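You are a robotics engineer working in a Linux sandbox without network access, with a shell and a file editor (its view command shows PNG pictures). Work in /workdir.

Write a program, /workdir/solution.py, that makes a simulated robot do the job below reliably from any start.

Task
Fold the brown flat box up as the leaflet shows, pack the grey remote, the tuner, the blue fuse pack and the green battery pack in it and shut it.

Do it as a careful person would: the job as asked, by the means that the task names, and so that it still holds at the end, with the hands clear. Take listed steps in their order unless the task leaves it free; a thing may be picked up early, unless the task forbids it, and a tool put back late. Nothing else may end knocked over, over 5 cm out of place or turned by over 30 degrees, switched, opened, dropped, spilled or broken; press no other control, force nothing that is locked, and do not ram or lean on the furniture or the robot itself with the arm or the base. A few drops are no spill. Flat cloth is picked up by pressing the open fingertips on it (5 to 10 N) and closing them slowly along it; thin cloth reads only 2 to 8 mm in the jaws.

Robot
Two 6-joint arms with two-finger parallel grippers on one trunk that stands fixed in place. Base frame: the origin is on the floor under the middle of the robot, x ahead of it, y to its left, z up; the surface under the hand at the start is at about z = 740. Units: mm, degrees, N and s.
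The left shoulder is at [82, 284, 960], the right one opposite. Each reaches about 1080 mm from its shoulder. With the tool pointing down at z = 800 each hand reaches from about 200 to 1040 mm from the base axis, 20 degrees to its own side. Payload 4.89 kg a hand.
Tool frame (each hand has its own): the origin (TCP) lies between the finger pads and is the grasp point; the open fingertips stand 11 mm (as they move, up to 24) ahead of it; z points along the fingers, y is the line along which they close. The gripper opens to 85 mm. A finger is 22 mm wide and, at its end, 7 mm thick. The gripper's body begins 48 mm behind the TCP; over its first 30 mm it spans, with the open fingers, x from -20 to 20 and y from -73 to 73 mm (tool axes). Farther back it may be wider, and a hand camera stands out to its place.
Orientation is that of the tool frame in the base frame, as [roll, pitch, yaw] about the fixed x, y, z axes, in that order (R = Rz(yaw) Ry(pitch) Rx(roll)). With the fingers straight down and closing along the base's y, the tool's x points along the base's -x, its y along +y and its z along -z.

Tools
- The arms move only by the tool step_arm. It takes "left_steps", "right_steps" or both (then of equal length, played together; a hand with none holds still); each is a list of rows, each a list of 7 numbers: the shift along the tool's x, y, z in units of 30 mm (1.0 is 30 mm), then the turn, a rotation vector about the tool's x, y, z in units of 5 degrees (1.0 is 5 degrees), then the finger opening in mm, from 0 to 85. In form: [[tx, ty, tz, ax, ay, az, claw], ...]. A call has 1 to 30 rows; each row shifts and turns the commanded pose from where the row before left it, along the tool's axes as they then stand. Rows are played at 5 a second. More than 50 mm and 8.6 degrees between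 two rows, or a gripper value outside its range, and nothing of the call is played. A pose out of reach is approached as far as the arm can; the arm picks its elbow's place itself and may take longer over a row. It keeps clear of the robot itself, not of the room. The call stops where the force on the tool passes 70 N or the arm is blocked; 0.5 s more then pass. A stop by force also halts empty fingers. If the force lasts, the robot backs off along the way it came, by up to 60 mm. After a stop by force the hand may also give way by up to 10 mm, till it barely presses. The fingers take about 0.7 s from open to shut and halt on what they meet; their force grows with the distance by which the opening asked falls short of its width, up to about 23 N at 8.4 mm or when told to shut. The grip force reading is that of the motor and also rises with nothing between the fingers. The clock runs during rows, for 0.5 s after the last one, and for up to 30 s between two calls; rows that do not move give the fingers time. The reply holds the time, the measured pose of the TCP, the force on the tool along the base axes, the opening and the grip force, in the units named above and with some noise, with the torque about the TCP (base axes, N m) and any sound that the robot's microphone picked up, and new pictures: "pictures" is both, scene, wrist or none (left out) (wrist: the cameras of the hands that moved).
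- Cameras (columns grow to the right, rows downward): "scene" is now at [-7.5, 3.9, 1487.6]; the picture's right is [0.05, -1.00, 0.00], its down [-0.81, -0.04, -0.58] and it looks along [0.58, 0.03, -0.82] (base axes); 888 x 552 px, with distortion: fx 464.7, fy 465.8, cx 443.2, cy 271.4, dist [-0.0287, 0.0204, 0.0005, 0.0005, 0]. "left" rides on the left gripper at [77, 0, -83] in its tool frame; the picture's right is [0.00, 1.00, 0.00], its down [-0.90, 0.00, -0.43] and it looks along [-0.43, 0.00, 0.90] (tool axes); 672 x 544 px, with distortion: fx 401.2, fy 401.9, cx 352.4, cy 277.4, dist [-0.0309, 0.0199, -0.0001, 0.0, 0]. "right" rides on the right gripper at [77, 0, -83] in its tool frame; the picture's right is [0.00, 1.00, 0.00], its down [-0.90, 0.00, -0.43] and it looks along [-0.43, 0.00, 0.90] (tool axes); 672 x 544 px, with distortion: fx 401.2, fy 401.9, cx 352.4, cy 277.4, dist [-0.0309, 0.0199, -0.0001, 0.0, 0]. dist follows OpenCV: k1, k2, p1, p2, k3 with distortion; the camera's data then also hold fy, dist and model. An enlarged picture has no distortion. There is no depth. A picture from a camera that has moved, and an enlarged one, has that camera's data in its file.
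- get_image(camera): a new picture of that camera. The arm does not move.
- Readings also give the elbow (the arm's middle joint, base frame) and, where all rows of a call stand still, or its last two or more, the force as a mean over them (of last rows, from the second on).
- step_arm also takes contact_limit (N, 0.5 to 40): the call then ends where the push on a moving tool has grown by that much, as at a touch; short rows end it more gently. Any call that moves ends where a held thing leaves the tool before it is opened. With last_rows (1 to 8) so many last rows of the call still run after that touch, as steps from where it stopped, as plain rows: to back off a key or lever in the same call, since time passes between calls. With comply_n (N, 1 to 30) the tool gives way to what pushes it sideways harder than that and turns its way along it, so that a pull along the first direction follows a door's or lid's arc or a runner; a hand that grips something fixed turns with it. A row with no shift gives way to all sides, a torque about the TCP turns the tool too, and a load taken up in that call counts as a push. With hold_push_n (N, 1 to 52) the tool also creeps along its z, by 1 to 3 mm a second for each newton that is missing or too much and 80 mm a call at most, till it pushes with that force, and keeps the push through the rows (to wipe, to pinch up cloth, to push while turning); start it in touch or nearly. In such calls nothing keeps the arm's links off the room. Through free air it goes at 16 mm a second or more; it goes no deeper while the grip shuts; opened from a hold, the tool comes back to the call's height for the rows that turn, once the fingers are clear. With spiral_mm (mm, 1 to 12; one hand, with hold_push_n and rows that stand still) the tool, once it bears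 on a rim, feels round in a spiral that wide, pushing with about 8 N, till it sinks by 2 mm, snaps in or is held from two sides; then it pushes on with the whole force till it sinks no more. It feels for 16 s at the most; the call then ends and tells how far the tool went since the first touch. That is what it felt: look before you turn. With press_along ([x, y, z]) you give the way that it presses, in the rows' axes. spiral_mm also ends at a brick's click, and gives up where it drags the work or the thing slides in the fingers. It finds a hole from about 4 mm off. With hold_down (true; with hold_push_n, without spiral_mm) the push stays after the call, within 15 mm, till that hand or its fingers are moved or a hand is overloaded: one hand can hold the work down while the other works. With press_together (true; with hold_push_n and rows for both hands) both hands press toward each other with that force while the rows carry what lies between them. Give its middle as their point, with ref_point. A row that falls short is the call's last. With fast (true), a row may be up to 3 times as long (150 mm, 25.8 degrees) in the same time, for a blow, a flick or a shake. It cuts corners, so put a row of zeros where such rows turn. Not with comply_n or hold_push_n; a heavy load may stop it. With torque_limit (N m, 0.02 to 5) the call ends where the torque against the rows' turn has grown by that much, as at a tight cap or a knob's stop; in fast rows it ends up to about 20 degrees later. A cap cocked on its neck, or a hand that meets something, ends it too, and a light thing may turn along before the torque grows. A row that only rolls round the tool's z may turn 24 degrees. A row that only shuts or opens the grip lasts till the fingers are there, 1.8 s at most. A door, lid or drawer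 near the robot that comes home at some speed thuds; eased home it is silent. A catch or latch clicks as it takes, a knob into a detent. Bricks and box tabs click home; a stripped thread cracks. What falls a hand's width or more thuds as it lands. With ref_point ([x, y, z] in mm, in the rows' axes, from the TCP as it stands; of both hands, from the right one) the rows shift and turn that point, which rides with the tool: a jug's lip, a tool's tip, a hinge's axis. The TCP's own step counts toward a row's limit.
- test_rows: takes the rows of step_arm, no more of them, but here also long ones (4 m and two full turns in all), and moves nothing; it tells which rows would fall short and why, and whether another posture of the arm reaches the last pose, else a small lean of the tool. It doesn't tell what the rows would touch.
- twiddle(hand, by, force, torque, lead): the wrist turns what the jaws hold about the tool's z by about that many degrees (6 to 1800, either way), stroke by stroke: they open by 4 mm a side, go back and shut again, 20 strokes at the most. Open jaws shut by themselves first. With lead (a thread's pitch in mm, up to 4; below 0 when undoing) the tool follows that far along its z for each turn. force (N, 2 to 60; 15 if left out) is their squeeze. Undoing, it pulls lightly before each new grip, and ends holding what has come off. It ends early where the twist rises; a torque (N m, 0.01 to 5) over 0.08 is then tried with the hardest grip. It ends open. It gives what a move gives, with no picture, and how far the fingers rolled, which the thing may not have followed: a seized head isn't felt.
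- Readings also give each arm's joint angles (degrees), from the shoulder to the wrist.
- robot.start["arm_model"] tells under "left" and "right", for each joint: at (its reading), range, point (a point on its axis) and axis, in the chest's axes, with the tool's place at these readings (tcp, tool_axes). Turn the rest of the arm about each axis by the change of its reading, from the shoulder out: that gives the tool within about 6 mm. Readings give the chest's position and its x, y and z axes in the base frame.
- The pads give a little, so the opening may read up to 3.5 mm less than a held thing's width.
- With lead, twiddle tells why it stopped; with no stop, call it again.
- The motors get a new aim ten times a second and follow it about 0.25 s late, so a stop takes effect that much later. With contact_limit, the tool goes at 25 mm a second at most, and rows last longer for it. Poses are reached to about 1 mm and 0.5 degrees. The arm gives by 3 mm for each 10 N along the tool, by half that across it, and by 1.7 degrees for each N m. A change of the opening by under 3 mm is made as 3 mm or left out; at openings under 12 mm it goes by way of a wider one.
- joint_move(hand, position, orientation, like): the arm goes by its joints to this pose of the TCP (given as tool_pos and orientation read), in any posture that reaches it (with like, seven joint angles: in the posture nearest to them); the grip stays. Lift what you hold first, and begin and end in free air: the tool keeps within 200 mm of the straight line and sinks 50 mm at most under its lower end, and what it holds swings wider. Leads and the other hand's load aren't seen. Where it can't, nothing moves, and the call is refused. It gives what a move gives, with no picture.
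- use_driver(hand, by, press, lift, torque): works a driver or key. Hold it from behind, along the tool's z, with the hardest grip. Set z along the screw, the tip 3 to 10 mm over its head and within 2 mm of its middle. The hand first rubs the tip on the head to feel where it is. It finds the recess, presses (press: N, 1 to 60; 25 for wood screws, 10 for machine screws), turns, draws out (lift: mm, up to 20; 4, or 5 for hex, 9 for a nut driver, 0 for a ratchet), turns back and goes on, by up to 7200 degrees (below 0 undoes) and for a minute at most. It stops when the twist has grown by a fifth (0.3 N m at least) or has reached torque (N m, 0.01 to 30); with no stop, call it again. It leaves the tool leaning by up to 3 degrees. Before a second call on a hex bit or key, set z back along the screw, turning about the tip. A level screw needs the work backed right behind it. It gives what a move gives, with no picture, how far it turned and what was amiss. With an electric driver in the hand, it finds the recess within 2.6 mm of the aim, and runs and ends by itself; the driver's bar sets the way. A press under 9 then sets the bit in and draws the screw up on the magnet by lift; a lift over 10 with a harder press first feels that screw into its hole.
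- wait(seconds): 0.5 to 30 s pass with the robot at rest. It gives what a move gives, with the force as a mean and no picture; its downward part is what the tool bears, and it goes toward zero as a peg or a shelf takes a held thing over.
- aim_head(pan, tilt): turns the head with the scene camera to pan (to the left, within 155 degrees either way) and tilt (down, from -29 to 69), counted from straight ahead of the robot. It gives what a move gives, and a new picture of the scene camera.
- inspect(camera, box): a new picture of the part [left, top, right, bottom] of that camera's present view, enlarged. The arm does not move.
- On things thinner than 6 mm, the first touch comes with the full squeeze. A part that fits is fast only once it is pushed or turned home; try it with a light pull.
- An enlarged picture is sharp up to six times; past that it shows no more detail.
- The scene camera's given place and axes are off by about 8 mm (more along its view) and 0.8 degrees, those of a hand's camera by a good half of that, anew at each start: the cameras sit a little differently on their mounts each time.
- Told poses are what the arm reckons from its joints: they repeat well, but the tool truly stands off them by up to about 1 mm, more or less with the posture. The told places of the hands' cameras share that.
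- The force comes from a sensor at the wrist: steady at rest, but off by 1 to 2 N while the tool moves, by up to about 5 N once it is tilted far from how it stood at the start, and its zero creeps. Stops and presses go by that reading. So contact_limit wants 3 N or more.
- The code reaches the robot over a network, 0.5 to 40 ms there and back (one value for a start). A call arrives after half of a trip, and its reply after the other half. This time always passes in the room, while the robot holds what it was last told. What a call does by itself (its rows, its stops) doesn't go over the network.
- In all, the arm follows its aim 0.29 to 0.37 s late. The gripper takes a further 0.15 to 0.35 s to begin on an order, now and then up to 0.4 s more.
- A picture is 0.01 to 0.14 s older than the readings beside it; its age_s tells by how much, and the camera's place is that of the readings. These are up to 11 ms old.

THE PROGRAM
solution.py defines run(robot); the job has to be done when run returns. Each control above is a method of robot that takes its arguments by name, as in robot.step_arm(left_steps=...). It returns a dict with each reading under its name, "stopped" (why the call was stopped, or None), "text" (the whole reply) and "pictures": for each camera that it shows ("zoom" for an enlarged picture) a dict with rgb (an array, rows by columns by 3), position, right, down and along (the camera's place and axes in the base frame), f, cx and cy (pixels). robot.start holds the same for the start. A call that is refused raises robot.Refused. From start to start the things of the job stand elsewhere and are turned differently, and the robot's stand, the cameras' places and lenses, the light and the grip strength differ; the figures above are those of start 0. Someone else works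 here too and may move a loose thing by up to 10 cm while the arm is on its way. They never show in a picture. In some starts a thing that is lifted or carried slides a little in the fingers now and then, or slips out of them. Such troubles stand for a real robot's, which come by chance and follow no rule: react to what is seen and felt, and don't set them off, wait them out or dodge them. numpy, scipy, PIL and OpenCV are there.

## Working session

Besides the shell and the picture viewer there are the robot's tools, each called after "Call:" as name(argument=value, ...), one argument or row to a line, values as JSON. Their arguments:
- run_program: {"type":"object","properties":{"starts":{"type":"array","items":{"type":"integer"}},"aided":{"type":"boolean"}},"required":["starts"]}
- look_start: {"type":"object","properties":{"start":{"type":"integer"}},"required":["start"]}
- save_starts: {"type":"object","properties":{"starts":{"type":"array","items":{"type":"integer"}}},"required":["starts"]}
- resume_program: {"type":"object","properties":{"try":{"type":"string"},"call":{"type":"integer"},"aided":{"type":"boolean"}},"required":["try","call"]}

Start 0 reads:
time: 0.0
left_tool_pos: [662.4, 381.7, 1007.1]
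left_orientation: [180.0, 0.0, 180.0]
left_force: [0.0, 0.0, 0.0]
left_wrist_torque: [0.0, 0.0, 0.0]
left_finger_gap: 85.1
left_grip_force: 0.1
left_joint angles: [-9.2, 15.8, 0.0, 92.0, 107.8, 90.0, -9.2]
left_elbow: [175.0, 432.0, 1368.9]
right_tool_pos: [534.6, -168.3, 1017.8]
right_orientation: [-180.0, 0.0, 180.0]
right_force: [0.0, 0.0, 0.0]
right_wrist_torque: [0.0, 0.0, 0.0]
right_finger_gap: 85.1
right_grip_force: 0.1
right_joint angles: [13.5, 6.5, 0.0, 101.7, 108.2, 90.0, 13.5]
right_elbow: [105.0, -402.1, 1382.0]
chest position: [-0.1, 0.1, 959.9]
chest axes: [[1.0, 0.0, 0.0], [0.0, 1.0, 0.0], [0.0, 0.0, 1.0]]
head pan, tilt: [2.9, 54.6]
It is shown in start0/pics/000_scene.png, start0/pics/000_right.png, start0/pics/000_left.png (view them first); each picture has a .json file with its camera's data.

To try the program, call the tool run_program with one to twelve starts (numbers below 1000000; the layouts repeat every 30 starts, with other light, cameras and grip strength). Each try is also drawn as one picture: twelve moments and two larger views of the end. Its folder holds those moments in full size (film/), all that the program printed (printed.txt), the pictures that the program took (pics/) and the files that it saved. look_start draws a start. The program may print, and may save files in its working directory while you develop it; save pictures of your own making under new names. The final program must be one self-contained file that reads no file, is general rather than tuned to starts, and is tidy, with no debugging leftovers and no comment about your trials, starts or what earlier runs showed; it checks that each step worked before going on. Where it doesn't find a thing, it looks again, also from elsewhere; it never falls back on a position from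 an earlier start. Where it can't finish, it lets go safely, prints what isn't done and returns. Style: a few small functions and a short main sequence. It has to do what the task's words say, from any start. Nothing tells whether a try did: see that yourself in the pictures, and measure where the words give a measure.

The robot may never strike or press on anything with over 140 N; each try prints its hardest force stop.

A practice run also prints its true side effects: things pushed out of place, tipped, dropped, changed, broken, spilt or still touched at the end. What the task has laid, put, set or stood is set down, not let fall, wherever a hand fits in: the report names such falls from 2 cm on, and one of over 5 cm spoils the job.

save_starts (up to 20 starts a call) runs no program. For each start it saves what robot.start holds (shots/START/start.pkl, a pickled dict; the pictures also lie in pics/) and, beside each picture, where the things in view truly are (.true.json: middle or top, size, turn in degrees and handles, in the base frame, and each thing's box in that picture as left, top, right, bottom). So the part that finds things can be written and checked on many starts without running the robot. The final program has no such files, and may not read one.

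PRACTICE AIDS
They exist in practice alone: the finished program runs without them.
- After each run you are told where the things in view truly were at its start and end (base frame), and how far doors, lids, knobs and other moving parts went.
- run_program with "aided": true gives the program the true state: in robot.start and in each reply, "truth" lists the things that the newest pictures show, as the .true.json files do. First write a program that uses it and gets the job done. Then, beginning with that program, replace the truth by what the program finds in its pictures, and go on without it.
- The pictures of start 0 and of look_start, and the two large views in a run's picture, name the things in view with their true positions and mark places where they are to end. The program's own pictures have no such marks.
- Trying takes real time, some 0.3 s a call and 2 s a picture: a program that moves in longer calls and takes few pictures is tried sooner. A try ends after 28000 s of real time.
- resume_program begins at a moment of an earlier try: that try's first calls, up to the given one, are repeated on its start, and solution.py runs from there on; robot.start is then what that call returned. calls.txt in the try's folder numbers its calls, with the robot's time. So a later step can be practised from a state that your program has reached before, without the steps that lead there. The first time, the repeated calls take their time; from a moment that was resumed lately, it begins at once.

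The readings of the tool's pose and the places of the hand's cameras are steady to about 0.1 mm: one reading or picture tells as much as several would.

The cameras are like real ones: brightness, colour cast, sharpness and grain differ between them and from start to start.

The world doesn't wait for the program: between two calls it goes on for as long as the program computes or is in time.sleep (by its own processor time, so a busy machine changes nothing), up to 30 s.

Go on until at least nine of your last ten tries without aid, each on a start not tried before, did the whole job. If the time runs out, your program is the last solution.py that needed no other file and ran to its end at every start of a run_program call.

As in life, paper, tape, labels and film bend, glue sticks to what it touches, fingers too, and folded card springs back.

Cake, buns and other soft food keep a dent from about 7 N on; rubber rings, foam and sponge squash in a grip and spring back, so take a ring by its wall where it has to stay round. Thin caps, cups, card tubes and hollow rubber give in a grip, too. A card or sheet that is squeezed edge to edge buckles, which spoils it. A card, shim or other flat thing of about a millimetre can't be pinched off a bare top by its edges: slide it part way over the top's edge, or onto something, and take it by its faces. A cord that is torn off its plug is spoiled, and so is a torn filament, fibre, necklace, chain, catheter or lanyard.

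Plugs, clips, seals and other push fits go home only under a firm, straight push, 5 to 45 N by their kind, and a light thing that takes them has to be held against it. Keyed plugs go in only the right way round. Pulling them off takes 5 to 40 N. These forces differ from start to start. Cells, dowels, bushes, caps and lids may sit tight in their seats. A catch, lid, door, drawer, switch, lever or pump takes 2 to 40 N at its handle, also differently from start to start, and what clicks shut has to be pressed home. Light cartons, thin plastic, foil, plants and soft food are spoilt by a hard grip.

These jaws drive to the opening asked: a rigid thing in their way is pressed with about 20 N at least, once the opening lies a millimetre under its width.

```bash
cd /workdir; ls -laR . | head -60; cat start0/pics/*.json
```

```text
.:
total 16
drwxr-xr-x  4 agent agent 4096 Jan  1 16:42 .
drwxr-xr-x 22 root  root  4096 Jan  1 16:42 ..
drwxr-xr-x  2 agent agent 4096 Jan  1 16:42 pics
drwxr-xr-x  3 agent agent 4096 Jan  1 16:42 start0

./pics:
total 8
drwxr-xr-x 2 agent agent 4096 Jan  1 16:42 .
drwxr-xr-x 4 agent agent 4096 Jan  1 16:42 ..

./start0:
total 12
drwxr-xr-x 3 agent agent 4096 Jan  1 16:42 .
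drwxr-xr-x 4 agent agent 4096 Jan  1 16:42 ..
drwxr-xr-x 2 agent agent 4096 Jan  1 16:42 pics

./start0/pics:
total 1468
drwxr-xr-x 2 agent agent   4096 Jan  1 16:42 .
drwxr-xr-x 3 agent agent   4096 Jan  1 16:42 ..
-rw-r--r-- 1 agent agent    270 Jan  1  1970 000_left.json
-rw-r--r-- 1 agent agent 397434 Jan  1  1970 000_left.png
-rw-r--r-- 1 agent agent    271 Jan  1  1970 000_right.json
-rw-r--r-- 1 agent agent 420354 Jan  1  1970 000_right.png
-rw-r--r-- 1 agent agent    271 Jan  1  1970 000_scene.json
-rw-r--r-- 1 agent agent 657061 Jan  1  1970 000_scene.png
{"position": [585.6, 381.3, 1090.8], "right": [-0.0005, 1.0, -0.0001], "down": [0.9035, 0.0005, 0.4287], "along": [0.4287, 0.0002, -0.9035], "f": 401.2, "cx": 352.4, "cy": 277.4, "fy": 401.9, "dist": [-0.0309, 0.0199, -0.0001, 0.0, 0], "model": "radial", "age_s": 0.027}{"position": [458.2, -168.2, 1101.1], "right": [-0.0012, 1.0, -0.0003], "down": [0.9033, 0.0012, 0.4289], "along": [0.4289, 0.0002, -0.9033], "f": 401.2, "cx": 352.4, "cy": 277.4, "fy": 401.9, "dist": [-0.0309, 0.0199, -0.0001, 0.0, 0], "model": "radial", "age_s": 0.038}{"position": [-7.5, 3.9, 1487.6], "right": [0.0498, -0.9988, 0.0], "down": [-0.8141, -0.0406, -0.5794], "along": [0.5786, 0.0289, -0.8151], "f": 464.7, "cx": 443.2, "cy": 271.4, "fy": 465.8, "dist": [-0.0287, 0.0204, 0.0005, 0.0005, 0], "model": "radial", "age_s": 0.042}
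```

View /workdir/start0/pics/000_scene.png

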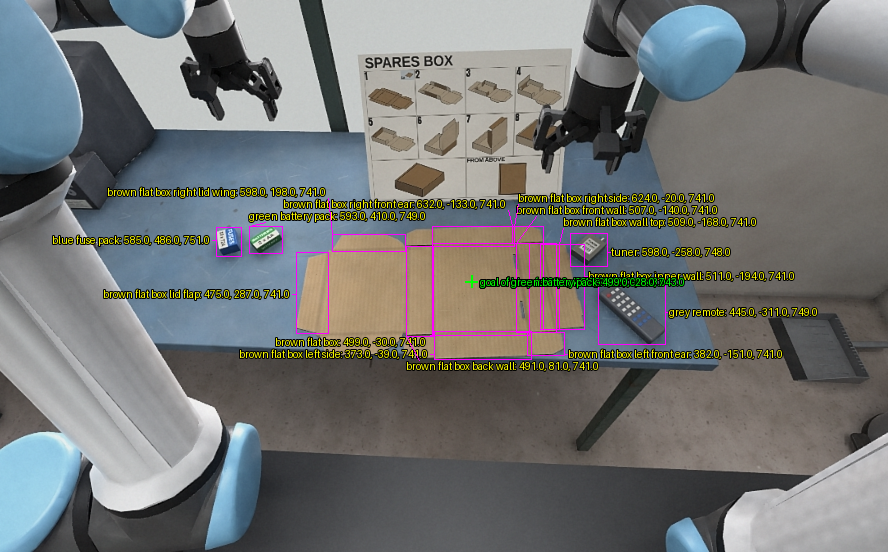

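View /workdir/start0/pics/000_right.png

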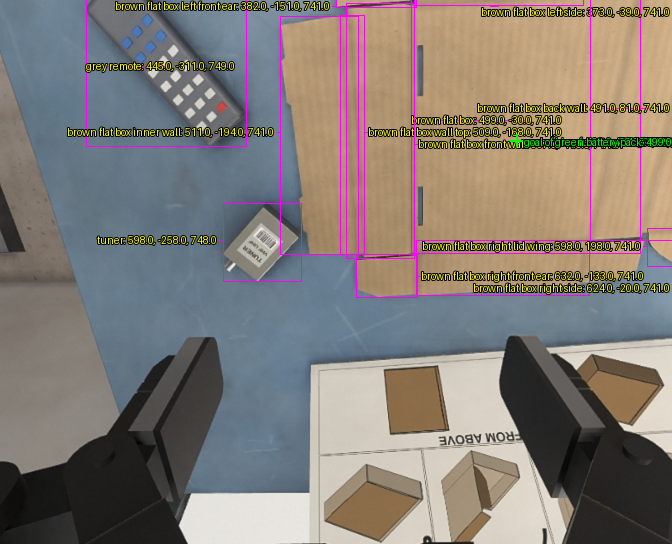

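View /workdir/start0/pics/000_left.png

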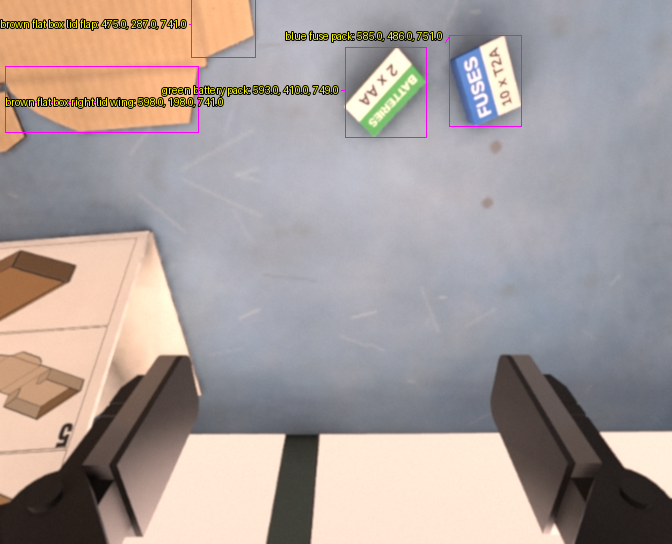

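Call:
save_starts(
  starts=[0,1,2,3,4,5,6,7,8,9,10,11,12,13,14,15,16,17,18,19],
)

```text
shots/0: start.pkl, pics/000_scene.true.json, pics/000_right.true.json, pics/000_left.true.json
shots/1: start.pkl, pics/000_scene.true.json, pics/000_right.true.json, pics/000_left.true.json
shots/2: start.pkl, pics/000_scene.true.json, pics/000_right.true.json, pics/000_left.true.json
shots/3: start.pkl, pics/000_scene.true.json, pics/000_right.true.json, pics/000_left.true.json
shots/4: start.pkl, pics/000_scene.true.json, pics/000_right.true.json, pics/000_left.true.json
shots/5: start.pkl, pics/000_scene.true.json, pics/000_right.true.json, pics/000_left.true.json
shots/6: start.pkl, pics/000_scene.true.json, pics/000_right.true.json, pics/000_left.true.json
shots/7: start.pkl, pics/000_scene.true.json, pics/000_right.true.json, pics/000_left.true.json
shots/8: start.pkl, pics/000_scene.true.json, pics/000_right.true.json, pics/000_left.true.json
shots/9: start.pkl, pics/000_scene.true.json, pics/000_right.true.json, pics/000_left.true.json
shots/10: start.pkl, pics/000_scene.true.json, pics/000_right.true.json, pics/000_left.true.json
shots/11: start.pkl, pics/000_scene.true.json, pics/000_right.true.json, pics/000_left.true.json
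shots/12: start.pkl, pics/000_scene.true.json, pics/000_right.true.json, pics/000_left.true.json
shots/13: start.pkl, pics/000_scene.true.json, pics/000_right.true.json, pics/000_left.true.json
shots/14: start.pkl, pics/000_scene.true.json, pics/000_right.true.json, pics/000_left.true.json
shots/15: start.pkl, pics/000_scene.true.json, pics/000_right.true.json, pics/000_left.true.json
shots/16: start.pkl, pics/000_scene.true.json, pics/000_right.true.json, pics/000_left.true.json
shots/17: start.pkl, pics/000_scene.true.json, pics/000_right.true.json, pics/000_left.true.json
shots/18: start.pkl, pics/000_scene.true.json, pics/000_right.true.json, pics/000_left.true.json
shots/19: start.pkl, pics/000_scene.true.json, pics/000_right.true.json, pics/000_left.true.json
```

```bash
cd /workdir; nproc; free -g; python3 -c "import sys,numpy,scipy,cv2,PIL;print(sys.version,numpy.__version__,scipy.__version__,cv2.__version__,PIL.__version__)"; pip list 2>/dev/null | head -50
```

```text
2
               total        used        free      shared  buff/cache   available
Mem:               3           0           3           0           0           3
Swap:              0           0           0
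3.13.15 (main, Aug  5 2026, 12:25:43) [GCC 15.3.0] 2.3.5 1.16.1 4.12.0 12.3.0
```

Call:
save_starts(
  starts=[20,21,22,23,24,25,26,27,28,29],
)

```text
shots/20: start.pkl, pics/000_scene.true.json, pics/000_right.true.json, pics/000_left.true.json
shots/21: start.pkl, pics/000_scene.true.json, pics/000_right.true.json, pics/000_left.true.json
shots/22: start.pkl, pics/000_scene.true.json, pics/000_right.true.json, pics/000_left.true.json
shots/23: start.pkl, pics/000_scene.true.json, pics/000_right.true.json, pics/000_left.true.json
shots/24: start.pkl, pics/000_scene.true.json, pics/000_right.true.json, pics/000_left.true.json
shots/25: start.pkl, pics/000_scene.true.json, pics/000_right.true.json, pics/000_left.true.json
shots/26: start.pkl, pics/000_scene.true.json, pics/000_right.true.json, pics/000_left.true.json
shots/27: start.pkl, pics/000_scene.true.json, pics/000_right.true.json, pics/000_left.true.json
shots/28: start.pkl, pics/000_scene.true.json, pics/000_right.true.json, pics/000_left.true.json
shots/29: start.pkl, pics/000_scene.true.json, pics/000_right.true.json, pics/000_left.true.json
```

```bash
cd /workdir; ls -R shots/0; cat shots/0/pics/000_scene.true.json; python3 -c "
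import pickle
d=pickle.load(open('shots/0/start.pkl','rb'))
for k,v in d.items():
    if k=='pictures':
        for c,p in v.items(): print(c,{a:(b.shape if a=='rgb' else b) for a,b in p.items()})
    else: print(k,repr(v)[:3000])
"
```

```text
shots/0:
pics
start.pkl

shots/0/pics:
000_left.json
000_left.png
000_left.true.json
000_right.json
000_right.png
000_right.true.json
000_scene.json
000_scene.png
000_scene.true.json
{"time_s": 0.0, "things": [{"name": "brown flat box", "centre": [499.0, -30.0, 741.0], "size": [203.0, 173.0, 3.0], "yaw": 4.0, "tilt": 0, "foot_top_z": [740.0, 743.0], "box": [432, 243, 529, 335]}, {"name": "grey remote", "centre": [445.0, -311.0, 749.0], "size": [42.0, 125.0, 19.0], "yaw": -52.0, "tilt": 0, "foot_top_z": [740.0, 759.0], "box": [598, 284, 665, 344]}, {"name": "brown flat box inside", "top": [499.0, -28.0, 743.0], "size": [176.0, 136.0], "yaw": 4.0}, {"name": "tuner", "centre": [598.0, -258.0, 748.0], "size": [42.0, 74.0, 17.0], "yaw": -133.0, "tilt": 0, "foot_top_z": [740.0, 757.0], "box": [570, 233, 607, 266]}, {"name": "blue fuse pack", "centre": [585.0, 486.0, 751.0], "size": [50.0, 36.0, 22.0], "yaw": -156.0, "tilt": 0, "foot_top_z": [740.0, 762.0], "box": [216, 227, 241, 256]}, {"name": "green battery pack", "centre": [593.0, 410.0, 749.0], "size": [55.0, 32.0, 18.0], "yaw": -44.0, "tilt": 0, "foot_top_z": [740.0, 758.0], "box": [249, 226, 282, 253]}, {"name": "brown flat box wall top", "centre": [509.0, -168.0, 741.0], "moves": "turns", "axis": [-1.0, -0.07, 0.0], "pivot": [509.0, -164.0, 741.0], "now": -0.0, "shut_open": [90.0, 0.0], "box": [540, 244, 559, 329]}, {"name": "brown flat box inner wall", "centre": [511.0, -194.0, 741.0], "handles": [[512.0, -210.0, 741.0]], "moves": "turns", "axis": [-1.0, -0.07, 0.0], "pivot": [509.0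, -171.0, 741.0], "now": -0.0, "shut_open": [90.0, 0.0], "box": [543, 244, 584, 329]}, {"name": "brown flat box front wall", "centre": [507.0, -140.0, 741.0], "moves": "turns", "axis": [-1.0, -0.07, 0.0], "pivot": [505.0, -116.0, 741.0], "now": -0.0, "shut_open": [90.0, 0.0], "box": [516, 243, 556, 332]}, {"name": "brown flat box right front ear", "centre": [632.0, -133.0, 741.0], "handles": [[630.0, -156.0, 741.0]], "moves": "turns", "axis": [-1.0, -0.07, 0.0], "pivot": [631.0, -103.0, 741.0], "now": -0.0, "shut_open": [90.0, 0.0], "box": [512, 226, 543, 243]}, {"name": "brown flat box left front ear", "centre": [382.0, -151.0, 741.0], "handles": [[393.0, -173.0, 741.0]], "moves": "turns", "axis": [-1.0, -0.07, 0.0], "pivot": [379.0, -122.0, 741.0], "now": -0.0, "shut_open": [90.0, 0.0], "box": [527, 332, 564, 355]}, {"name": "brown flat box right side", "centre": [624.0, -20.0, 741.0], "moves": "turns", "axis": [0.07, -1.0, 0.0], "pivot": [600.0, -22.0, 741.0], "now": 0.0, "shut_open": [90.0, 0.0], "box": [432, 226, 514, 246]}, {"name": "brown flat box right lid wing", "centre": [598.0, 198.0, 741.0], "handles": [[610.0, 209.0, 741.0]], "moves": "turns", "axis": [0.07, -1.0, 0.0], "pivot": [579.0, 193.0, 741.0], "now": 0.0, "shut_open": [90.0, 0.0], "box": [332, 234, 405, 251]}, {"name": "brown flat box lid flap", "centre": [475.0, 287.0, 741.0], "handles": [[474.0, 299.0, 741.0]], "moves": "turns", "axis": [1.0, 0.07, 0.0], "pivot": [477.0, 267.0, 741.0], "now": 0.0, "shut_open": [90.0, 0.0], "box": [296, 252, 328, 333]}, {"name": "brown flat box left side", "centre": [373.0, -39.0, 741.0], "moves": "turns", "axis": [-0.07, 1.0, 0.0], "pivot": [398.0, -37.0, 741.0], "now": 0.0, "shut_open": [90.0, 0.0], "box": [434, 331, 531, 359]}, {"name": "brown flat box back wall",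 "centre": [491.0, 81.0, 741.0], "moves": "turns", "axis": [1.0, 0.07, 0.0], "pivot": [492.0, 57.0, 741.0], "now": -0.0, "shut_open": [90.0, 0.0], "box": [406, 246, 433, 336]}]}stopped None
text 'time: 0.0\nleft_tool_pos: [662.4, 381.7, 1007.1]\nleft_orientation: [180.0, 0.0, 180.0]\nleft_force: [0.0, 0.0, 0.0]\nleft_wrist_torque: [0.0, 0.0, 0.0]\nleft_finger_gap: 85.1\nleft_grip_force: 0.1\nleft_joint angles: [-9.2, 15.8, 0.0, 92.0, 107.8, 90.0, -9.2]\nleft_elbow: [175.0, 432.0, 1368.9]\nright_tool_pos: [534.6, -168.3, 1017.8]\nright_orientation: [-180.0, 0.0, 180.0]\nright_force: [0.0, 0.0, 0.0]\nright_wrist_torque: [0.0, 0.0, 0.0]\nright_finger_gap: 85.1\nright_grip_force: 0.1\nright_joint angles: [13.5, 6.5, 0.0, 101.7, 108.2, 90.0, 13.5]\nright_elbow: [105.0, -402.1, 1382.0]\nchest position: [-0.1, 0.1, 959.9]\nchest axes: [[1.0, 0.0, 0.0], [0.0, 1.0, 0.0], [0.0, 0.0, 1.0]]\nhead pan, tilt: [2.9, 54.6]'
time 0.0
left_tool_pos [662.4, 381.7, 1007.1]
left_orientation [180.0, 0.0, 180.0]
left_force [0.0, 0.0, 0.0]
left_wrist_torque [0.0, 0.0, 0.0]
left_finger_gap 85.1
left_grip_force 0.1
left_joint angles [-9.2, 15.8, 0.0, 92.0, 107.8, 90.0, -9.2]
left_elbow [175.0, 432.0, 1368.9]
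right_tool_pos [534.6, -168.3, 1017.8]
right_orientation [-180.0, 0.0, 180.0]
right_force [0.0, 0.0, 0.0]
right_wrist_torque [0.0, 0.0, 0.0]
right_finger_gap 85.1
right_grip_force 0.1
right_joint angles [13.5, 6.5, 0.0, 101.7, 108.2, 90.0, 13.5]
right_elbow [105.0, -402.1, 1382.0]
chest position [-0.1, 0.1, 959.9]
chest axes [[1.0, 0.0, 0.0], [0.0, 1.0, 0.0], [0.0, 0.0, 1.0]]
head pan, tilt [2.9, 54.6]
scene {'position': array([  -7.5,    3.9, 1487.6]), 'right': array([ 0.0498, -0.9988,  0.    ]), 'down': array([-0.8141, -0.0406, -0.5794]), 'along': array([ 0.5786,  0.0289, -0.8151]), 'f': 464.7, 'cx': 443.2, 'cy': 271.4, 'fy': 465.8, 'dist': array([-0.0287,  0.0204,  0.0005,  0.0005,  0.    ]), 'model': 'radial', 'age_s': 0.042, 'rgb': (552, 888, 3)}
right {'position': array([ 458.2, -168.2, 1101.1]), 'right': array([-1.2e-03,  1.0e+00, -3.0e-04]), 'down': array([0.9033, 0.0012, 0.4289]), 'along': array([ 4.289e-01,  2.000e-04, -9.033e-01]), 'f': 401.2, 'cx': 352.4, 'cy': 277.4, 'fy': 401.9, 'dist': array([-0.0309,  0.0199, -0.0001,  0.    ,  0.    ]), 'model': 'radial', 'age_s': 0.038, 'rgb': (544, 672, 3)}
left {'position': array([ 585.6,  381.3, 1090.8]), 'right': array([-5.e-04,  1.e+00, -1.e-04]), 'down': array([9.035e-01, 5.000e-04, 4.287e-01]), 'along': array([ 4.287e-01,  2.000e-04, -9.035e-01]), 'f': 401.2, 'cx': 352.4, 'cy': 277.4, 'fy': 401.9, 'dist': array([-0.0309,  0.0199, -0.0001,  0.    ,  0.    ]), 'model': 'radial', 'age_s': 0.027, 'rgb': (544, 672, 3)}
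arm_model {'left': {'at': [-9.19, 15.76, 0.0, 92.04, 107.78, 90.02, -9.19], 'range': [[-170.0, 170.0], [-95.0, 112.0], [0.0, 0.0], [2.0, 164.0], [-66.0, 273.0], [-170.0, 170.0], [-175.0, 175.0]], 'point': [[60.0, 420.0, 0.0], [82.0, 283.8, 0.0], [82.0, 283.8, 0.0], [175.1, 431.5, 409.0], [543.5, 491.1, 289.2], [563.8, 365.7, 289.2], [662.5, 381.7, 189.1]], 'axis': [[0.0, 0.0, -1.0], [-0.1596, 0.9872, 0.0], [0.0, 0.0, 0.0], [-0.1596, 0.9872, 0.0], [0.1596, -0.9872, 0.0], [0.9872, 0.1596, -0.0004], [0.0005, -0.0002, 1.0]], 'slides': [False, False, False, False, False, False, False], 'tcp': [662.4, 381.7, 47.1], 'tool_axes': [[-1.0, 0.0, 0.0005], [0.0, 1.0, 0.0002], [-0.0005, 0.0002, -1.0]]}, 'right': {'at': [13.5, 6.48, 0.0, 101.7, 108.16, 89.98, 13.45], 'range': [[-170.0, 170.0], [-95.0, 112.0], [0.0, 0.0], [2.0, 164.0], [-66.0, 273.0], [-170.0, 170.0], [-175.0, 175.0]], 'point': [[60.0, -420.0, 0.0], [27.8, -285.8, 0.0], [27.8, -285.8, 0.0], [105.0, -402.0, 422.3], [467.1, -315.1, 299.9], [437.5, -191.6, 299.9], [534.7, -168.2, 199.9]], 'axis': [[0.0, 0.0, 1.0], [-0.2334, 0.9724, 0.0], [0.0, 0.0, 0.0], [-0.2334, 0.9724, 0.0], [0.2334, -0.9724, 0.0], [-0.9724, -0.2334, 0.0004], [-0.0005, 0.0003, -1.0]], 'slides': [False, False, False, False, False, False, False], 'tcp': [534.6, -168.2, 57.9], 'tool_axes': [[-1.0, -0.0008, 0.0005], [-0.0008, 1.0, 0.0003], [-0.0005, 0.0003, -1.0]]}}
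```

```bash
cd /workdir; cat > sheet.py <<'E'
import sys,cv2,numpy as np
def sheet(files,out,cols,scale=1.0,crop=None,labels=None):
    ims=[]
    for i,f in enumerate(files):
        im=cv2.imread(f) if isinstance(f,str) else f
        if crop: im=im[crop[1]:crop[3],crop[0]:crop[2]]
        im=cv2.resize(im,None,fx=scale,fy=scale,interpolation=cv2.INTER_AREA if scale<1 else cv2.INTER_CUBIC)
        cv2.putText(im,str(labels[i]) if labels else str(i),(5,20),0,0.6,(0,0,255),2)
        ims.append(im)
    h=max(i.shape[0] for i in ims);w=max(i.shape[1] for i in ims)
    rows=(len(ims)+cols-1)//cols
    S=np.zeros((rows*h,cols*w,3),np.uint8)
    for i,im in enumerate(ims):
        S[i//cols*h:i//cols*h+im.shape[0],i%cols*w:i%cols*w+im.shape[1]]=im
    cv2.imwrite(out,S)
E
python3 -c "
from sheet import *
for k in range(2):
    r=list(range(k*15,k*15+15))
    sheet([f'shots/{i}/pics/000_scene.png' for i in r],f'pics/all{k}.png',3,0.7,labels=r)
"
python3 -c "
import json,pickle
for i in range(30):
    T={}
    for c in ['scene','left','right']:
        for t in json.load(open(f'shots/{i}/pics/000_{c}.true.json'))['things']: T[t['name']]=t
    d=pickle.load(open(f'shots/{i}/start.pkl','rb'))
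    print(i,d['left_tool_pos'],d['right_tool_pos'],d['head pan, tilt'],d['chest position'])
    for n,t in T.items():
        if 'size' in t: print('    ',n,t.get('centre',t.get('top')),t['size'],t['yaw'])
" | head -200
```

```text
0 [662.4, 381.7, 1007.1] [534.6, -168.3, 1017.8] [2.9, 54.6] [-0.1, 0.1, 959.9]
     brown flat box [499.0, -30.0, 741.0] [203.0, 173.0, 3.0] 4.0
     grey remote [445.0, -311.0, 749.0] [42.0, 125.0, 19.0] -52.0
     brown flat box inside [499.0, -28.0, 743.0] [176.0, 136.0] 4.0
     tuner [598.0, -258.0, 748.0] [42.0, 74.0, 17.0] -133.0
     blue fuse pack [585.0, 486.0, 751.0] [50.0, 36.0, 22.0] -156.0
     green battery pack [593.0, 410.0, 749.0] [55.0, 32.0, 18.0] -44.0
1 [591.9, 279.8, 991.0] [627.9, -265.9, 995.2] [-0.4, 50.9] [0.0, 0.1, 960.1]
     brown flat box [569.0, 18.0, 741.0] [203.0, 173.0, 3.0] -8.0
     grey remote [551.0, -241.0, 749.0] [42.0, 125.0, 19.0] 0.0
     brown flat box inside [569.0, 20.0, 743.0] [176.0, 136.0] -8.0
     tuner [760.0, -211.0, 748.0] [42.0, 74.0, 17.0] 33.0
     blue fuse pack [686.0, 387.0, 751.0] [50.0, 36.0, 22.0] -179.0
     green battery pack [791.0, 367.0, 749.0] [55.0, 32.0, 18.0] -146.0
2 [527.3, 189.7, 1071.7] [597.9, -338.2, 1046.6] [5.9, 51.5] [0.2, 0.1, 960.1]
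     brown flat box [615.0, -79.0, 741.0] [203.0, 173.0, 3.0] 24.0
     grey remote [569.0, -407.0, 749.0] [42.0, 125.0, 19.0] 104.0
     brown flat box inside [614.0, -77.0, 743.0] [176.0, 136.0] 24.0
     tuner [522.0, -276.0, 748.0] [42.0, 74.0, 17.0] 62.0
     blue fuse pack [717.0, 344.0, 751.0] [50.0, 36.0, 22.0] -176.0
     green battery pack [557.0, 432.0, 749.0] [55.0, 32.0, 18.0] 78.0
3 [575.4, 369.9, 1045.8] [547.0, -122.3, 1035.8] [8.2, 46.9] [-0.1, 0.0, 960.1]
     brown flat box [622.0, 21.0, 741.0] [203.0, 173.0, 3.0] -5.0
     grey remote [652.0, -246.0, 749.0] [42.0, 125.0, 19.0] -94.0
     brown flat box inside [622.0, 22.0, 743.0] [176.0, 136.0] -5.0
     tuner [887.0, -254.0, 748.0] [42.0, 74.0, 17.0] 134.0
     blue fuse pack [861.0, 360.0, 751.0] [50.0, 36.0, 22.0] -87.0
     green battery pack [719.0, 463.0, 749.0] [55.0, 32.0, 18.0] -57.0
4 [651.0, 255.9, 1028.7] [529.7, -183.2, 1061.4] [-3.1, 48.4] [-0.0, 0.2, 959.9]
     brown flat box [650.0, 23.0, 741.0] [203.0, 173.0, 3.0] 24.0
     grey remote [672.0, -320.0, 749.0] [42.0, 125.0, 19.0] 105.0
     brown flat box inside [649.0, 25.0, 743.0] [176.0, 136.0] 24.0
     tuner [827.0, -205.0, 748.0] [42.0, 74.0, 17.0] 71.0
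     blue fuse pack [655.0, 405.0, 751.0] [50.0, 36.0, 22.0] -113.0
     green battery pack [865.0, 396.0, 749.0] [55.0, 32.0, 18.0] -62.0
5 [655.5, 386.3, 1069.4] [653.8, -236.4, 1073.9] [-0.5, 52.3] [0.0, -0.1, 960.0]
     brown flat box [553.0, 32.0, 741.0] [203.0, 173.0, 3.0] 19.0
     grey remote [530.0, -319.0, 749.0] [42.0, 125.0, 19.0] 26.0
     brown flat box inside [553.0, 34.0, 743.0] [176.0, 136.0] 19.0
     tuner [733.0, -256.0, 748.0] [42.0, 74.0, 17.0] 162.0
     blue fuse pack [611.0, 402.0, 751.0] [50.0, 36.0, 22.0] 58.0
     green battery pack [490.0, 430.0, 749.0] [55.0, 32.0, 18.0] -19.0
     leaflet [889.0, 115.0, 873.0] [420.0, 193.0, 265.0] -92.0
6 [647.5, 187.6, 985.5] [562.7, -455.5, 1036.2] [-10.6, 46.5] [-0.1, -0.0, 959.9]
     brown flat box [668.0, -201.0, 741.0] [203.0, 173.0, 3.0] 4.0
     grey remote [645.0, -510.0, 749.0] [42.0, 125.0, 19.0] 44.0
     brown flat box inside [668.0, -199.0, 743.0] [176.0, 136.0] 4.0
     tuner [912.0, -394.0, 748.0] [42.0, 74.0, 17.0] -157.0
     blue fuse pack [762.0, 226.0, 751.0] [50.0, 36.0, 22.0] -167.0
     green battery pack [580.0, 181.0, 749.0] [55.0, 32.0, 18.0] -29.0
7 [671.5, 265.0, 1022.7] [529.7, -298.0, 1070.3] [-5.5, 49.4] [-0.0, 0.1, 960.1]
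     brown flat box [598.0, -110.0, 741.0] [203.0, 173.0, 3.0] -15.0
     grey remote [601.0, -387.0, 749.0] [42.0, 125.0, 19.0] -74.0
     brown flat box inside [599.0, -108.0, 743.0] [176.0, 136.0] -15.0
     tuner [794.0, -307.0, 748.0] [42.0, 74.0, 17.0] 87.0
     blue fuse pack [574.0, 289.0, 751.0] [50.0, 36.0, 22.0] 16.0
     green battery pack [669.0, 267.0, 749.0] [55.0, 32.0, 18.0] -177.0
8 [508.1, 237.0, 1053.9] [546.9, -314.6, 1042.4] [-6.3, 48.2] [-0.1, 0.0, 960.0]
     brown flat box [684.0, -26.0, 741.0] [203.0, 173.0, 3.0] 7.0
     grey remote [778.0, -354.0, 749.0] [42.0, 125.0, 19.0] 101.0
     brown flat box inside [684.0, -25.0, 743.0] [176.0, 136.0] 7.0
     tuner [570.0, -444.0, 748.0] [42.0, 74.0, 17.0] 98.0
     blue fuse pack [625.0, 383.0, 751.0] [50.0, 36.0, 22.0] 152.0
     green battery pack [779.0, 371.0, 749.0] [55.0, 32.0, 18.0] -43.0
9 [652.4, 433.1, 1072.4] [540.0, -150.9, 1068.0] [3.9, 53.0] [0.1, -0.0, 960.0]
     brown flat box [566.0, 48.0, 741.0] [203.0, 173.0, 3.0] -7.0
     grey remote [540.0, -284.0, 749.0] [42.0, 125.0, 19.0] -11.0
     brown flat box inside [566.0, 50.0, 743.0] [176.0, 136.0] -7.0
     tuner [426.0, -215.0, 748.0] [42.0, 74.0, 17.0] -19.0
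     blue fuse pack [670.0, 461.0, 751.0] [50.0, 36.0, 22.0] -38.0
     green battery pack [538.0, 440.0, 749.0] [55.0, 32.0, 18.0] 80.0
10 [667.5, 181.0, 1005.7] [562.0, -384.1, 1007.4] [-8.9, 48.8] [-0.0, -0.1, 960.1]
     brown flat box [649.0, -123.0, 741.0] [203.0, 173.0, 3.0] 0.0
     grey remote [646.0, -440.0, 749.0] [42.0, 125.0, 19.0] -153.0
     brown flat box inside [649.0, -122.0, 743.0] [176.0, 136.0] 0.0
     tuner [824.0, -387.0, 748.0] [42.0, 74.0, 17.0] -107.0
     blue fuse pack [603.0, 263.0, 751.0] [50.0, 36.0, 22.0] 31.0
     green battery pack [519.0, 283.0, 749.0] [55.0, 32.0, 18.0] 73.0
11 [665.7, 335.6, 976.2] [534.0, -170.1, 1022.8] [-8.6, 50.2] [-0.0, 0.1, 960.0]
     brown flat box [699.0, 107.0, 741.0] [203.0, 173.0, 3.0] 151.0
     grey remote [630.0, -419.0, 749.0] [42.0, 125.0, 19.0] 0.0
     brown flat box inside [698.0, 106.0, 743.0] [176.0, 136.0] 151.0
     tuner [783.0, -364.0, 748.0] [42.0, 74.0, 17.0] -29.0
     blue fuse pack [952.0, 263.0, 751.0] [50.0, 36.0, 22.0] 36.0
     green battery pack [579.0, 347.0, 749.0] [55.0, 32.0, 18.0] 46.0
12 [553.0, 90.3, 1076.5] [682.0, -394.8, 1044.4] [1.2, 51.7] [0.2, -0.1, 960.0]
     brown flat box [611.0, -131.0, 741.0] [203.0, 173.0, 3.0] 13.0
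     grey remote [536.0, -404.0, 749.0] [42.0, 125.0, 19.0] -6.0
     brown flat box inside [610.0, -129.0, 743.0] [176.0, 136.0] 13.0
     tuner [702.0, -449.0, 748.0] [42.0, 74.0, 17.0] 45.0
     blue fuse pack [552.0, 326.0, 751.0] [50.0, 36.0, 22.0] -162.0
     green battery pack [682.0, 279.0, 749.0] [55.0, 32.0, 18.0] 169.0
13 [632.8, 389.7, 1069.6] [679.4, -268.6, 1048.6] [7.6, 50.3] [0.0, -0.0, 960.1]
     brown flat box [603.0, 15.0, 741.0] [203.0, 173.0, 3.0] 17.0
     grey remote [865.0, -232.0, 749.0] [42.0, 125.0, 19.0] 165.0
     brown flat box inside [603.0, 17.0, 743.0] [176.0, 136.0] 17.0
     tuner [590.0, -300.0, 748.0] [42.0, 74.0, 17.0] 167.0
     blue fuse pack [585.0, 467.0, 751.0] [50.0, 36.0, 22.0] -2.0
     green battery pack [512.0, 404.0, 749.0] [55.0, 32.0, 18.0] -98.0
14 [673.8, 221.7, 1011.4] [481.0, -363.1, 1024.4] [-7.7, 50.6] [0.1, 0.2, 959.9]
     brown flat box [547.0, -154.0, 741.0] [203.0, 173.0, 3.0] -14.0
     grey remote [556.0, -422.0, 749.0] [42.0, 125.0, 19.0] 137.0
     brown flat box inside [547.0, -153.0, 743.0] [176.0, 136.0] -14.0
     tuner [715.0, -453.0, 748.0] [42.0, 74.0, 17.0] 105.0
     blue fuse pack [783.0, 264.0, 751.0] [50.0, 36.0, 22.0] -81.0
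     green battery pack [595.0, 293.0, 749.0] [55.0, 32.0, 18.0] 21.0
15 [581.8, 398.8, 1000.9] [554.4, -83.2, 1027.3] [5.9, 47.9] [0.1, -0.0, 960.1]
     brown flat box [610.0, 147.0, 741.0] [203.0, 173.0, 3.0] -20.0
     grey remote [866.0, -223.0, 749.0] [42.0, 125.0, 19.0] 91.0
     brown flat box inside [610.0, 149.0, 743.0] [176.0, 136.0] -20.0
     tuner [689.0, -325.0, 748.0] [42.0, 74.0, 17.0] 151.0
     blue fuse pack [560.0, 527.0, 751.0] [50.0, 36.0, 22.0] 9.0
     green battery pack [699.0, 569.0, 749.0] [55.0, 32.0, 18.0] 154.0
16 [669.3, 332.2, 975.5] [658.0, -265.6, 1014.8] [8.3, 44.0] [0.2, -0.1, 959.8]
     brown flat box [761.0, 15.0, 741.0] [203.0, 173.0, 3.0] 16.0
     grey remote [855.0, -290.0, 749.0] [42.0, 125.0, 19.0] -19.0
     brown flat box inside [760.0, 17.0, 743.0] [176.0, 136.0] 16.0
     tuner [694.0, -336.0, 748.0] [42.0, 74.0, 17.0] 87.0
     blue fuse pack [951.0, 406.0, 751.0] [50.0, 36.0, 22.0] -73.0
     green battery pack [663.0, 418.0, 749.0] [55.0, 32.0, 18.0] 129.0
17 [535.8, 164.0, 1011.0] [670.3, -397.9, 1046.3] [-8.4, 49.9] [0.0, -0.0, 960.1]
     brown flat box [561.0, -176.0, 741.0] [203.0, 173.0, 3.0] 7.0
     grey remote [530.0, -456.0, 749.0] [42.0, 125.0, 19.0] -33.0
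     brown flat box inside [561.0, -174.0, 743.0] [176.0, 136.0] 7.0
     tuner [800.0, -323.0, 748.0] [42.0, 74.0, 17.0] -82.0
     blue fuse pack [741.0, 324.0, 751.0] [50.0, 36.0, 22.0] 166.0
     green battery pack [527.0, 290.0, 749.0] [55.0, 32.0, 18.0] -126.0
18 [607.3, 157.5, 991.6] [526.5, -334.0, 1071.6] [1.1, 51.1] [-0.1, -0.1, 960.0]
     brown flat box [628.0, -138.0, 741.0] [203.0, 173.0, 3.0] 4.0
     grey remote [581.0, -422.0, 749.0] [42.0, 125.0, 19.0] 21.0
     brown flat box inside [628.0, -137.0, 743.0] [176.0, 136.0] 4.0
     tuner [693.0, -408.0, 748.0] [42.0, 74.0, 17.0] 119.0
     blue fuse pack [552.0, 391.0, 751.0] [50.0, 36.0, 22.0] 128.0
     green battery pack [516.0, 268.0, 749.0] [55.0, 32.0, 18.0] -2.0
19 [591.2, 291.0, 1056.1] [529.6, -184.3, 1027.4] [4.6, 49.1] [0.1, -0.1, 960.1]
     brown flat box [571.0, 65.0, 741.0] [203.0, 173.0, 3.0] 18.0
     grey remote [485.0, -342.0, 749.0] [42.0, 125.0, 19.0] 10.0
     brown flat box inside [571.0, 66.0, 743.0] [176.0, 136.0] 18.0
     tuner [633.0, -288.0, 748.0] [42.0, 74.0, 17.0] 29.0
     blue fuse pack [814.0, 473.0, 751.0] [50.0, 36.0, 22.0] 155.0
     green battery pack [465.0, 514.0, 749.0] [55.0, 32.0, 18.0] -130.0
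20 [651.3, 227.0, 1060.4] [577.1, -424.9, 1053.7] [-4.7, 50.8] [-0.1, -0.1, 960.0]
     brown flat box [581.0, -150.0, 741.0] [203.0, 173.0, 3.0] 22.0
     grey remote [740.0, -462.0, 749.0] [42.0, 125.0, 19.0] -17.0
     brown flat box inside [580.0, -149.0, 743.0] [176.0, 136.0] 22.0
     tuner [583.0, -430.0, 748.0] [42.0, 74.0, 17.0] -38.0
     blue fuse pack [596.0, 293.0, 751.0] [50.0, 36.0, 22.0] -179.0
     green battery pack [791.0, 267.0, 749.0] [55.0, 32.0, 18.0] 163.0
21 [559.8, 281.0, 1041.8] [535.5, -164.4, 1022.9] [6.4, 47.5] [0.1, 0.1, 959.9]
     brown flat box [647.0, 0.0, 741.0] [203.0, 173.0, 3.0] 3.0
     grey remote [613.0, -346.0, 749.0] [42.0, 125.0, 19.0] -11.0
     brown flat box inside [647.0, 2.0, 743.0] [176.0, 136.0] 3.0
     tuner [730.0, -328.0, 748.0] [42.0, 74.0, 17.0] 135.0
     blue fuse pack [601.0, 478.0, 751.0] [50.0, 36.0, 22.0] 34.0
     green battery pack [843.0, 293.0, 749.0] [55.0, 32.0, 18.0] -67.0
22 [615.8, 245.5, 1039.3] [655.4, -243.8, 1018.4] [-4.1, 52.1] [-0.1, -0.2, 960.1]
     brown flat box [546.0, -33.0, 741.0] [203.0, 173.0, 3.0] -10.0
     grey remote [564.0, -361.0, 749.0] [42.0, 125.0, 19.0] -164.0
     brown flat box inside [546.0, -32.0, 743.0] [176.0, 136.0] -10.0
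     tuner [697.0, -320.0, 748.0] [42.0, 74.0, 17.0] 146.0
     blue fuse pack [590.0, 367.0, 751.0] [50.0, 36.0, 22.0] 143.0
     green battery pack [741.0, 317.0, 749.0] [55.0, 32.0, 18.0] -141.0
     leaflet [876.0, -64.0, 873.0] [420.0, 193.0, 265.0] -85.0
23 [543.5, 136.6, 1070.1] [548.3, -299.6, 1074.4] [-2.7, 48.5] [0.1, -0.1, 960.1]
     brown flat box [616.0, -154.0, 741.0] [203.0, 173.0, 3.0] -7.0
     grey remote [571.0, -422.0, 749.0] [42.0, 125.0, 19.0] 76.0
     brown flat box inside [617.0, -152.0, 743.0] [176.0, 136.0] -7.0
     tuner [832.0, -361.0, 748.0] [42.0, 74.0, 17.0] -53.0
     blue fuse pack [546.0, 240.0, 751.0] [50.0, 36.0, 22.0] 54.0
     green battery pack [629.0, 363.0, 749.0] [55.0, 32.0, 18.0] 179.0
24 [536.1, 164.1, 998.7] [690.3, -388.4, 1008.1] [-1.4, 54.3] [0.0, -0.1, 959.9]
     brown flat box [484.0, -69.0, 741.0] [203.0, 173.0, 3.0] -3.0
     grey remote [501.0, -399.0, 749.0] [42.0, 125.0, 19.0] 152.0
     brown flat box inside [484.0, -68.0, 743.0] [176.0, 136.0] -3.0
     tuner [677.0, -343.0, 748.0] [42.0, 74.0, 17.0] -80.0
     blue fuse pack [439.0, 336.0, 751.0] [50.0, 36.0, 22.0] -176.0
     green battery pack [484.0, 415.0, 749.0] [55.0, 32.0, 18.0] 171.0
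25 [550.8, 240.4, 1003.5] [661.5, -401.4, 1053.7] [-7.7, 48.8] [-0.0, -0.1, 960.2]
     brown flat box [613.0, -78.0, 741.0] [203.0, 173.0, 3.0] 10.0
     grey remote [610.0, -373.0, 749.0] [42.0, 125.0, 19.0] -61.0
     brown flat box inside [613.0, -77.0, 743.0] [176.0, 136.0] 10.0
     tuner [807.0, -384.0, 748.0] [42.0, 74.0, 17.0] -10.0
     blue fuse pack [766.0, 232.0, 751.0] [50.0, 36.0, 22.0] 8.0
     green battery pack [753.0, 320.0, 749.0] [55.0, 32.0, 18.0] 36.0
26 [671.0, 315.1, 1055.9] [536.4, -163.7, 1056.9] [0.2, 48.0] [-0.0, -0.1, 960.0]
     brown flat box [640.0, 15.0, 741.0] [203.0, 173.0, 3.0] 26.0
     grey remote [547.0, -326.0, 749.0] [42.0, 125.0, 19.0] 30.0
     brown flat box inside [640.0, 17.0, 743.0] [176.0, 136.0] 26.0
     tuner [798.0, -314.0, 748.0] [42.0, 74.0, 17.0] 109.0
     blue fuse pack [745.0, 303.0, 751.0] [50.0, 36.0, 22.0] 103.0
     green battery pack [830.0, 306.0, 749.0] [55.0, 32.0, 18.0] 105.0
27 [641.6, 363.6, 1065.3] [551.3, -101.0, 978.4] [9.8, 53.5] [0.2, 0.1, 959.9]
     brown flat box [499.0, 106.0, 741.0] [203.0, 173.0, 3.0] 8.0
     grey remote [488.0, -301.0, 749.0] [42.0, 125.0, 19.0] 40.0
     brown flat box inside [498.0, 108.0, 743.0] [176.0, 136.0] 8.0
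     tuner [780.0, -316.0, 748.0] [42.0, 74.0, 17.0] -57.0
     blue fuse pack [474.0, 518.0, 751.0] [50.0, 36.0, 22.0] -56.0
     green battery pack [691.0, 375.0, 749.0] [55.0, 32.0, 18.0] 108.0
     leaflet [819.0, -18.0, 873.0] [420.0, 193.0, 265.0] -91.0
28 [569.6, 268.0, 1015.9] [621.1, -145.3, 1005.9] [2.5, 52.0] [0.1, 0.1, 960.0]
```

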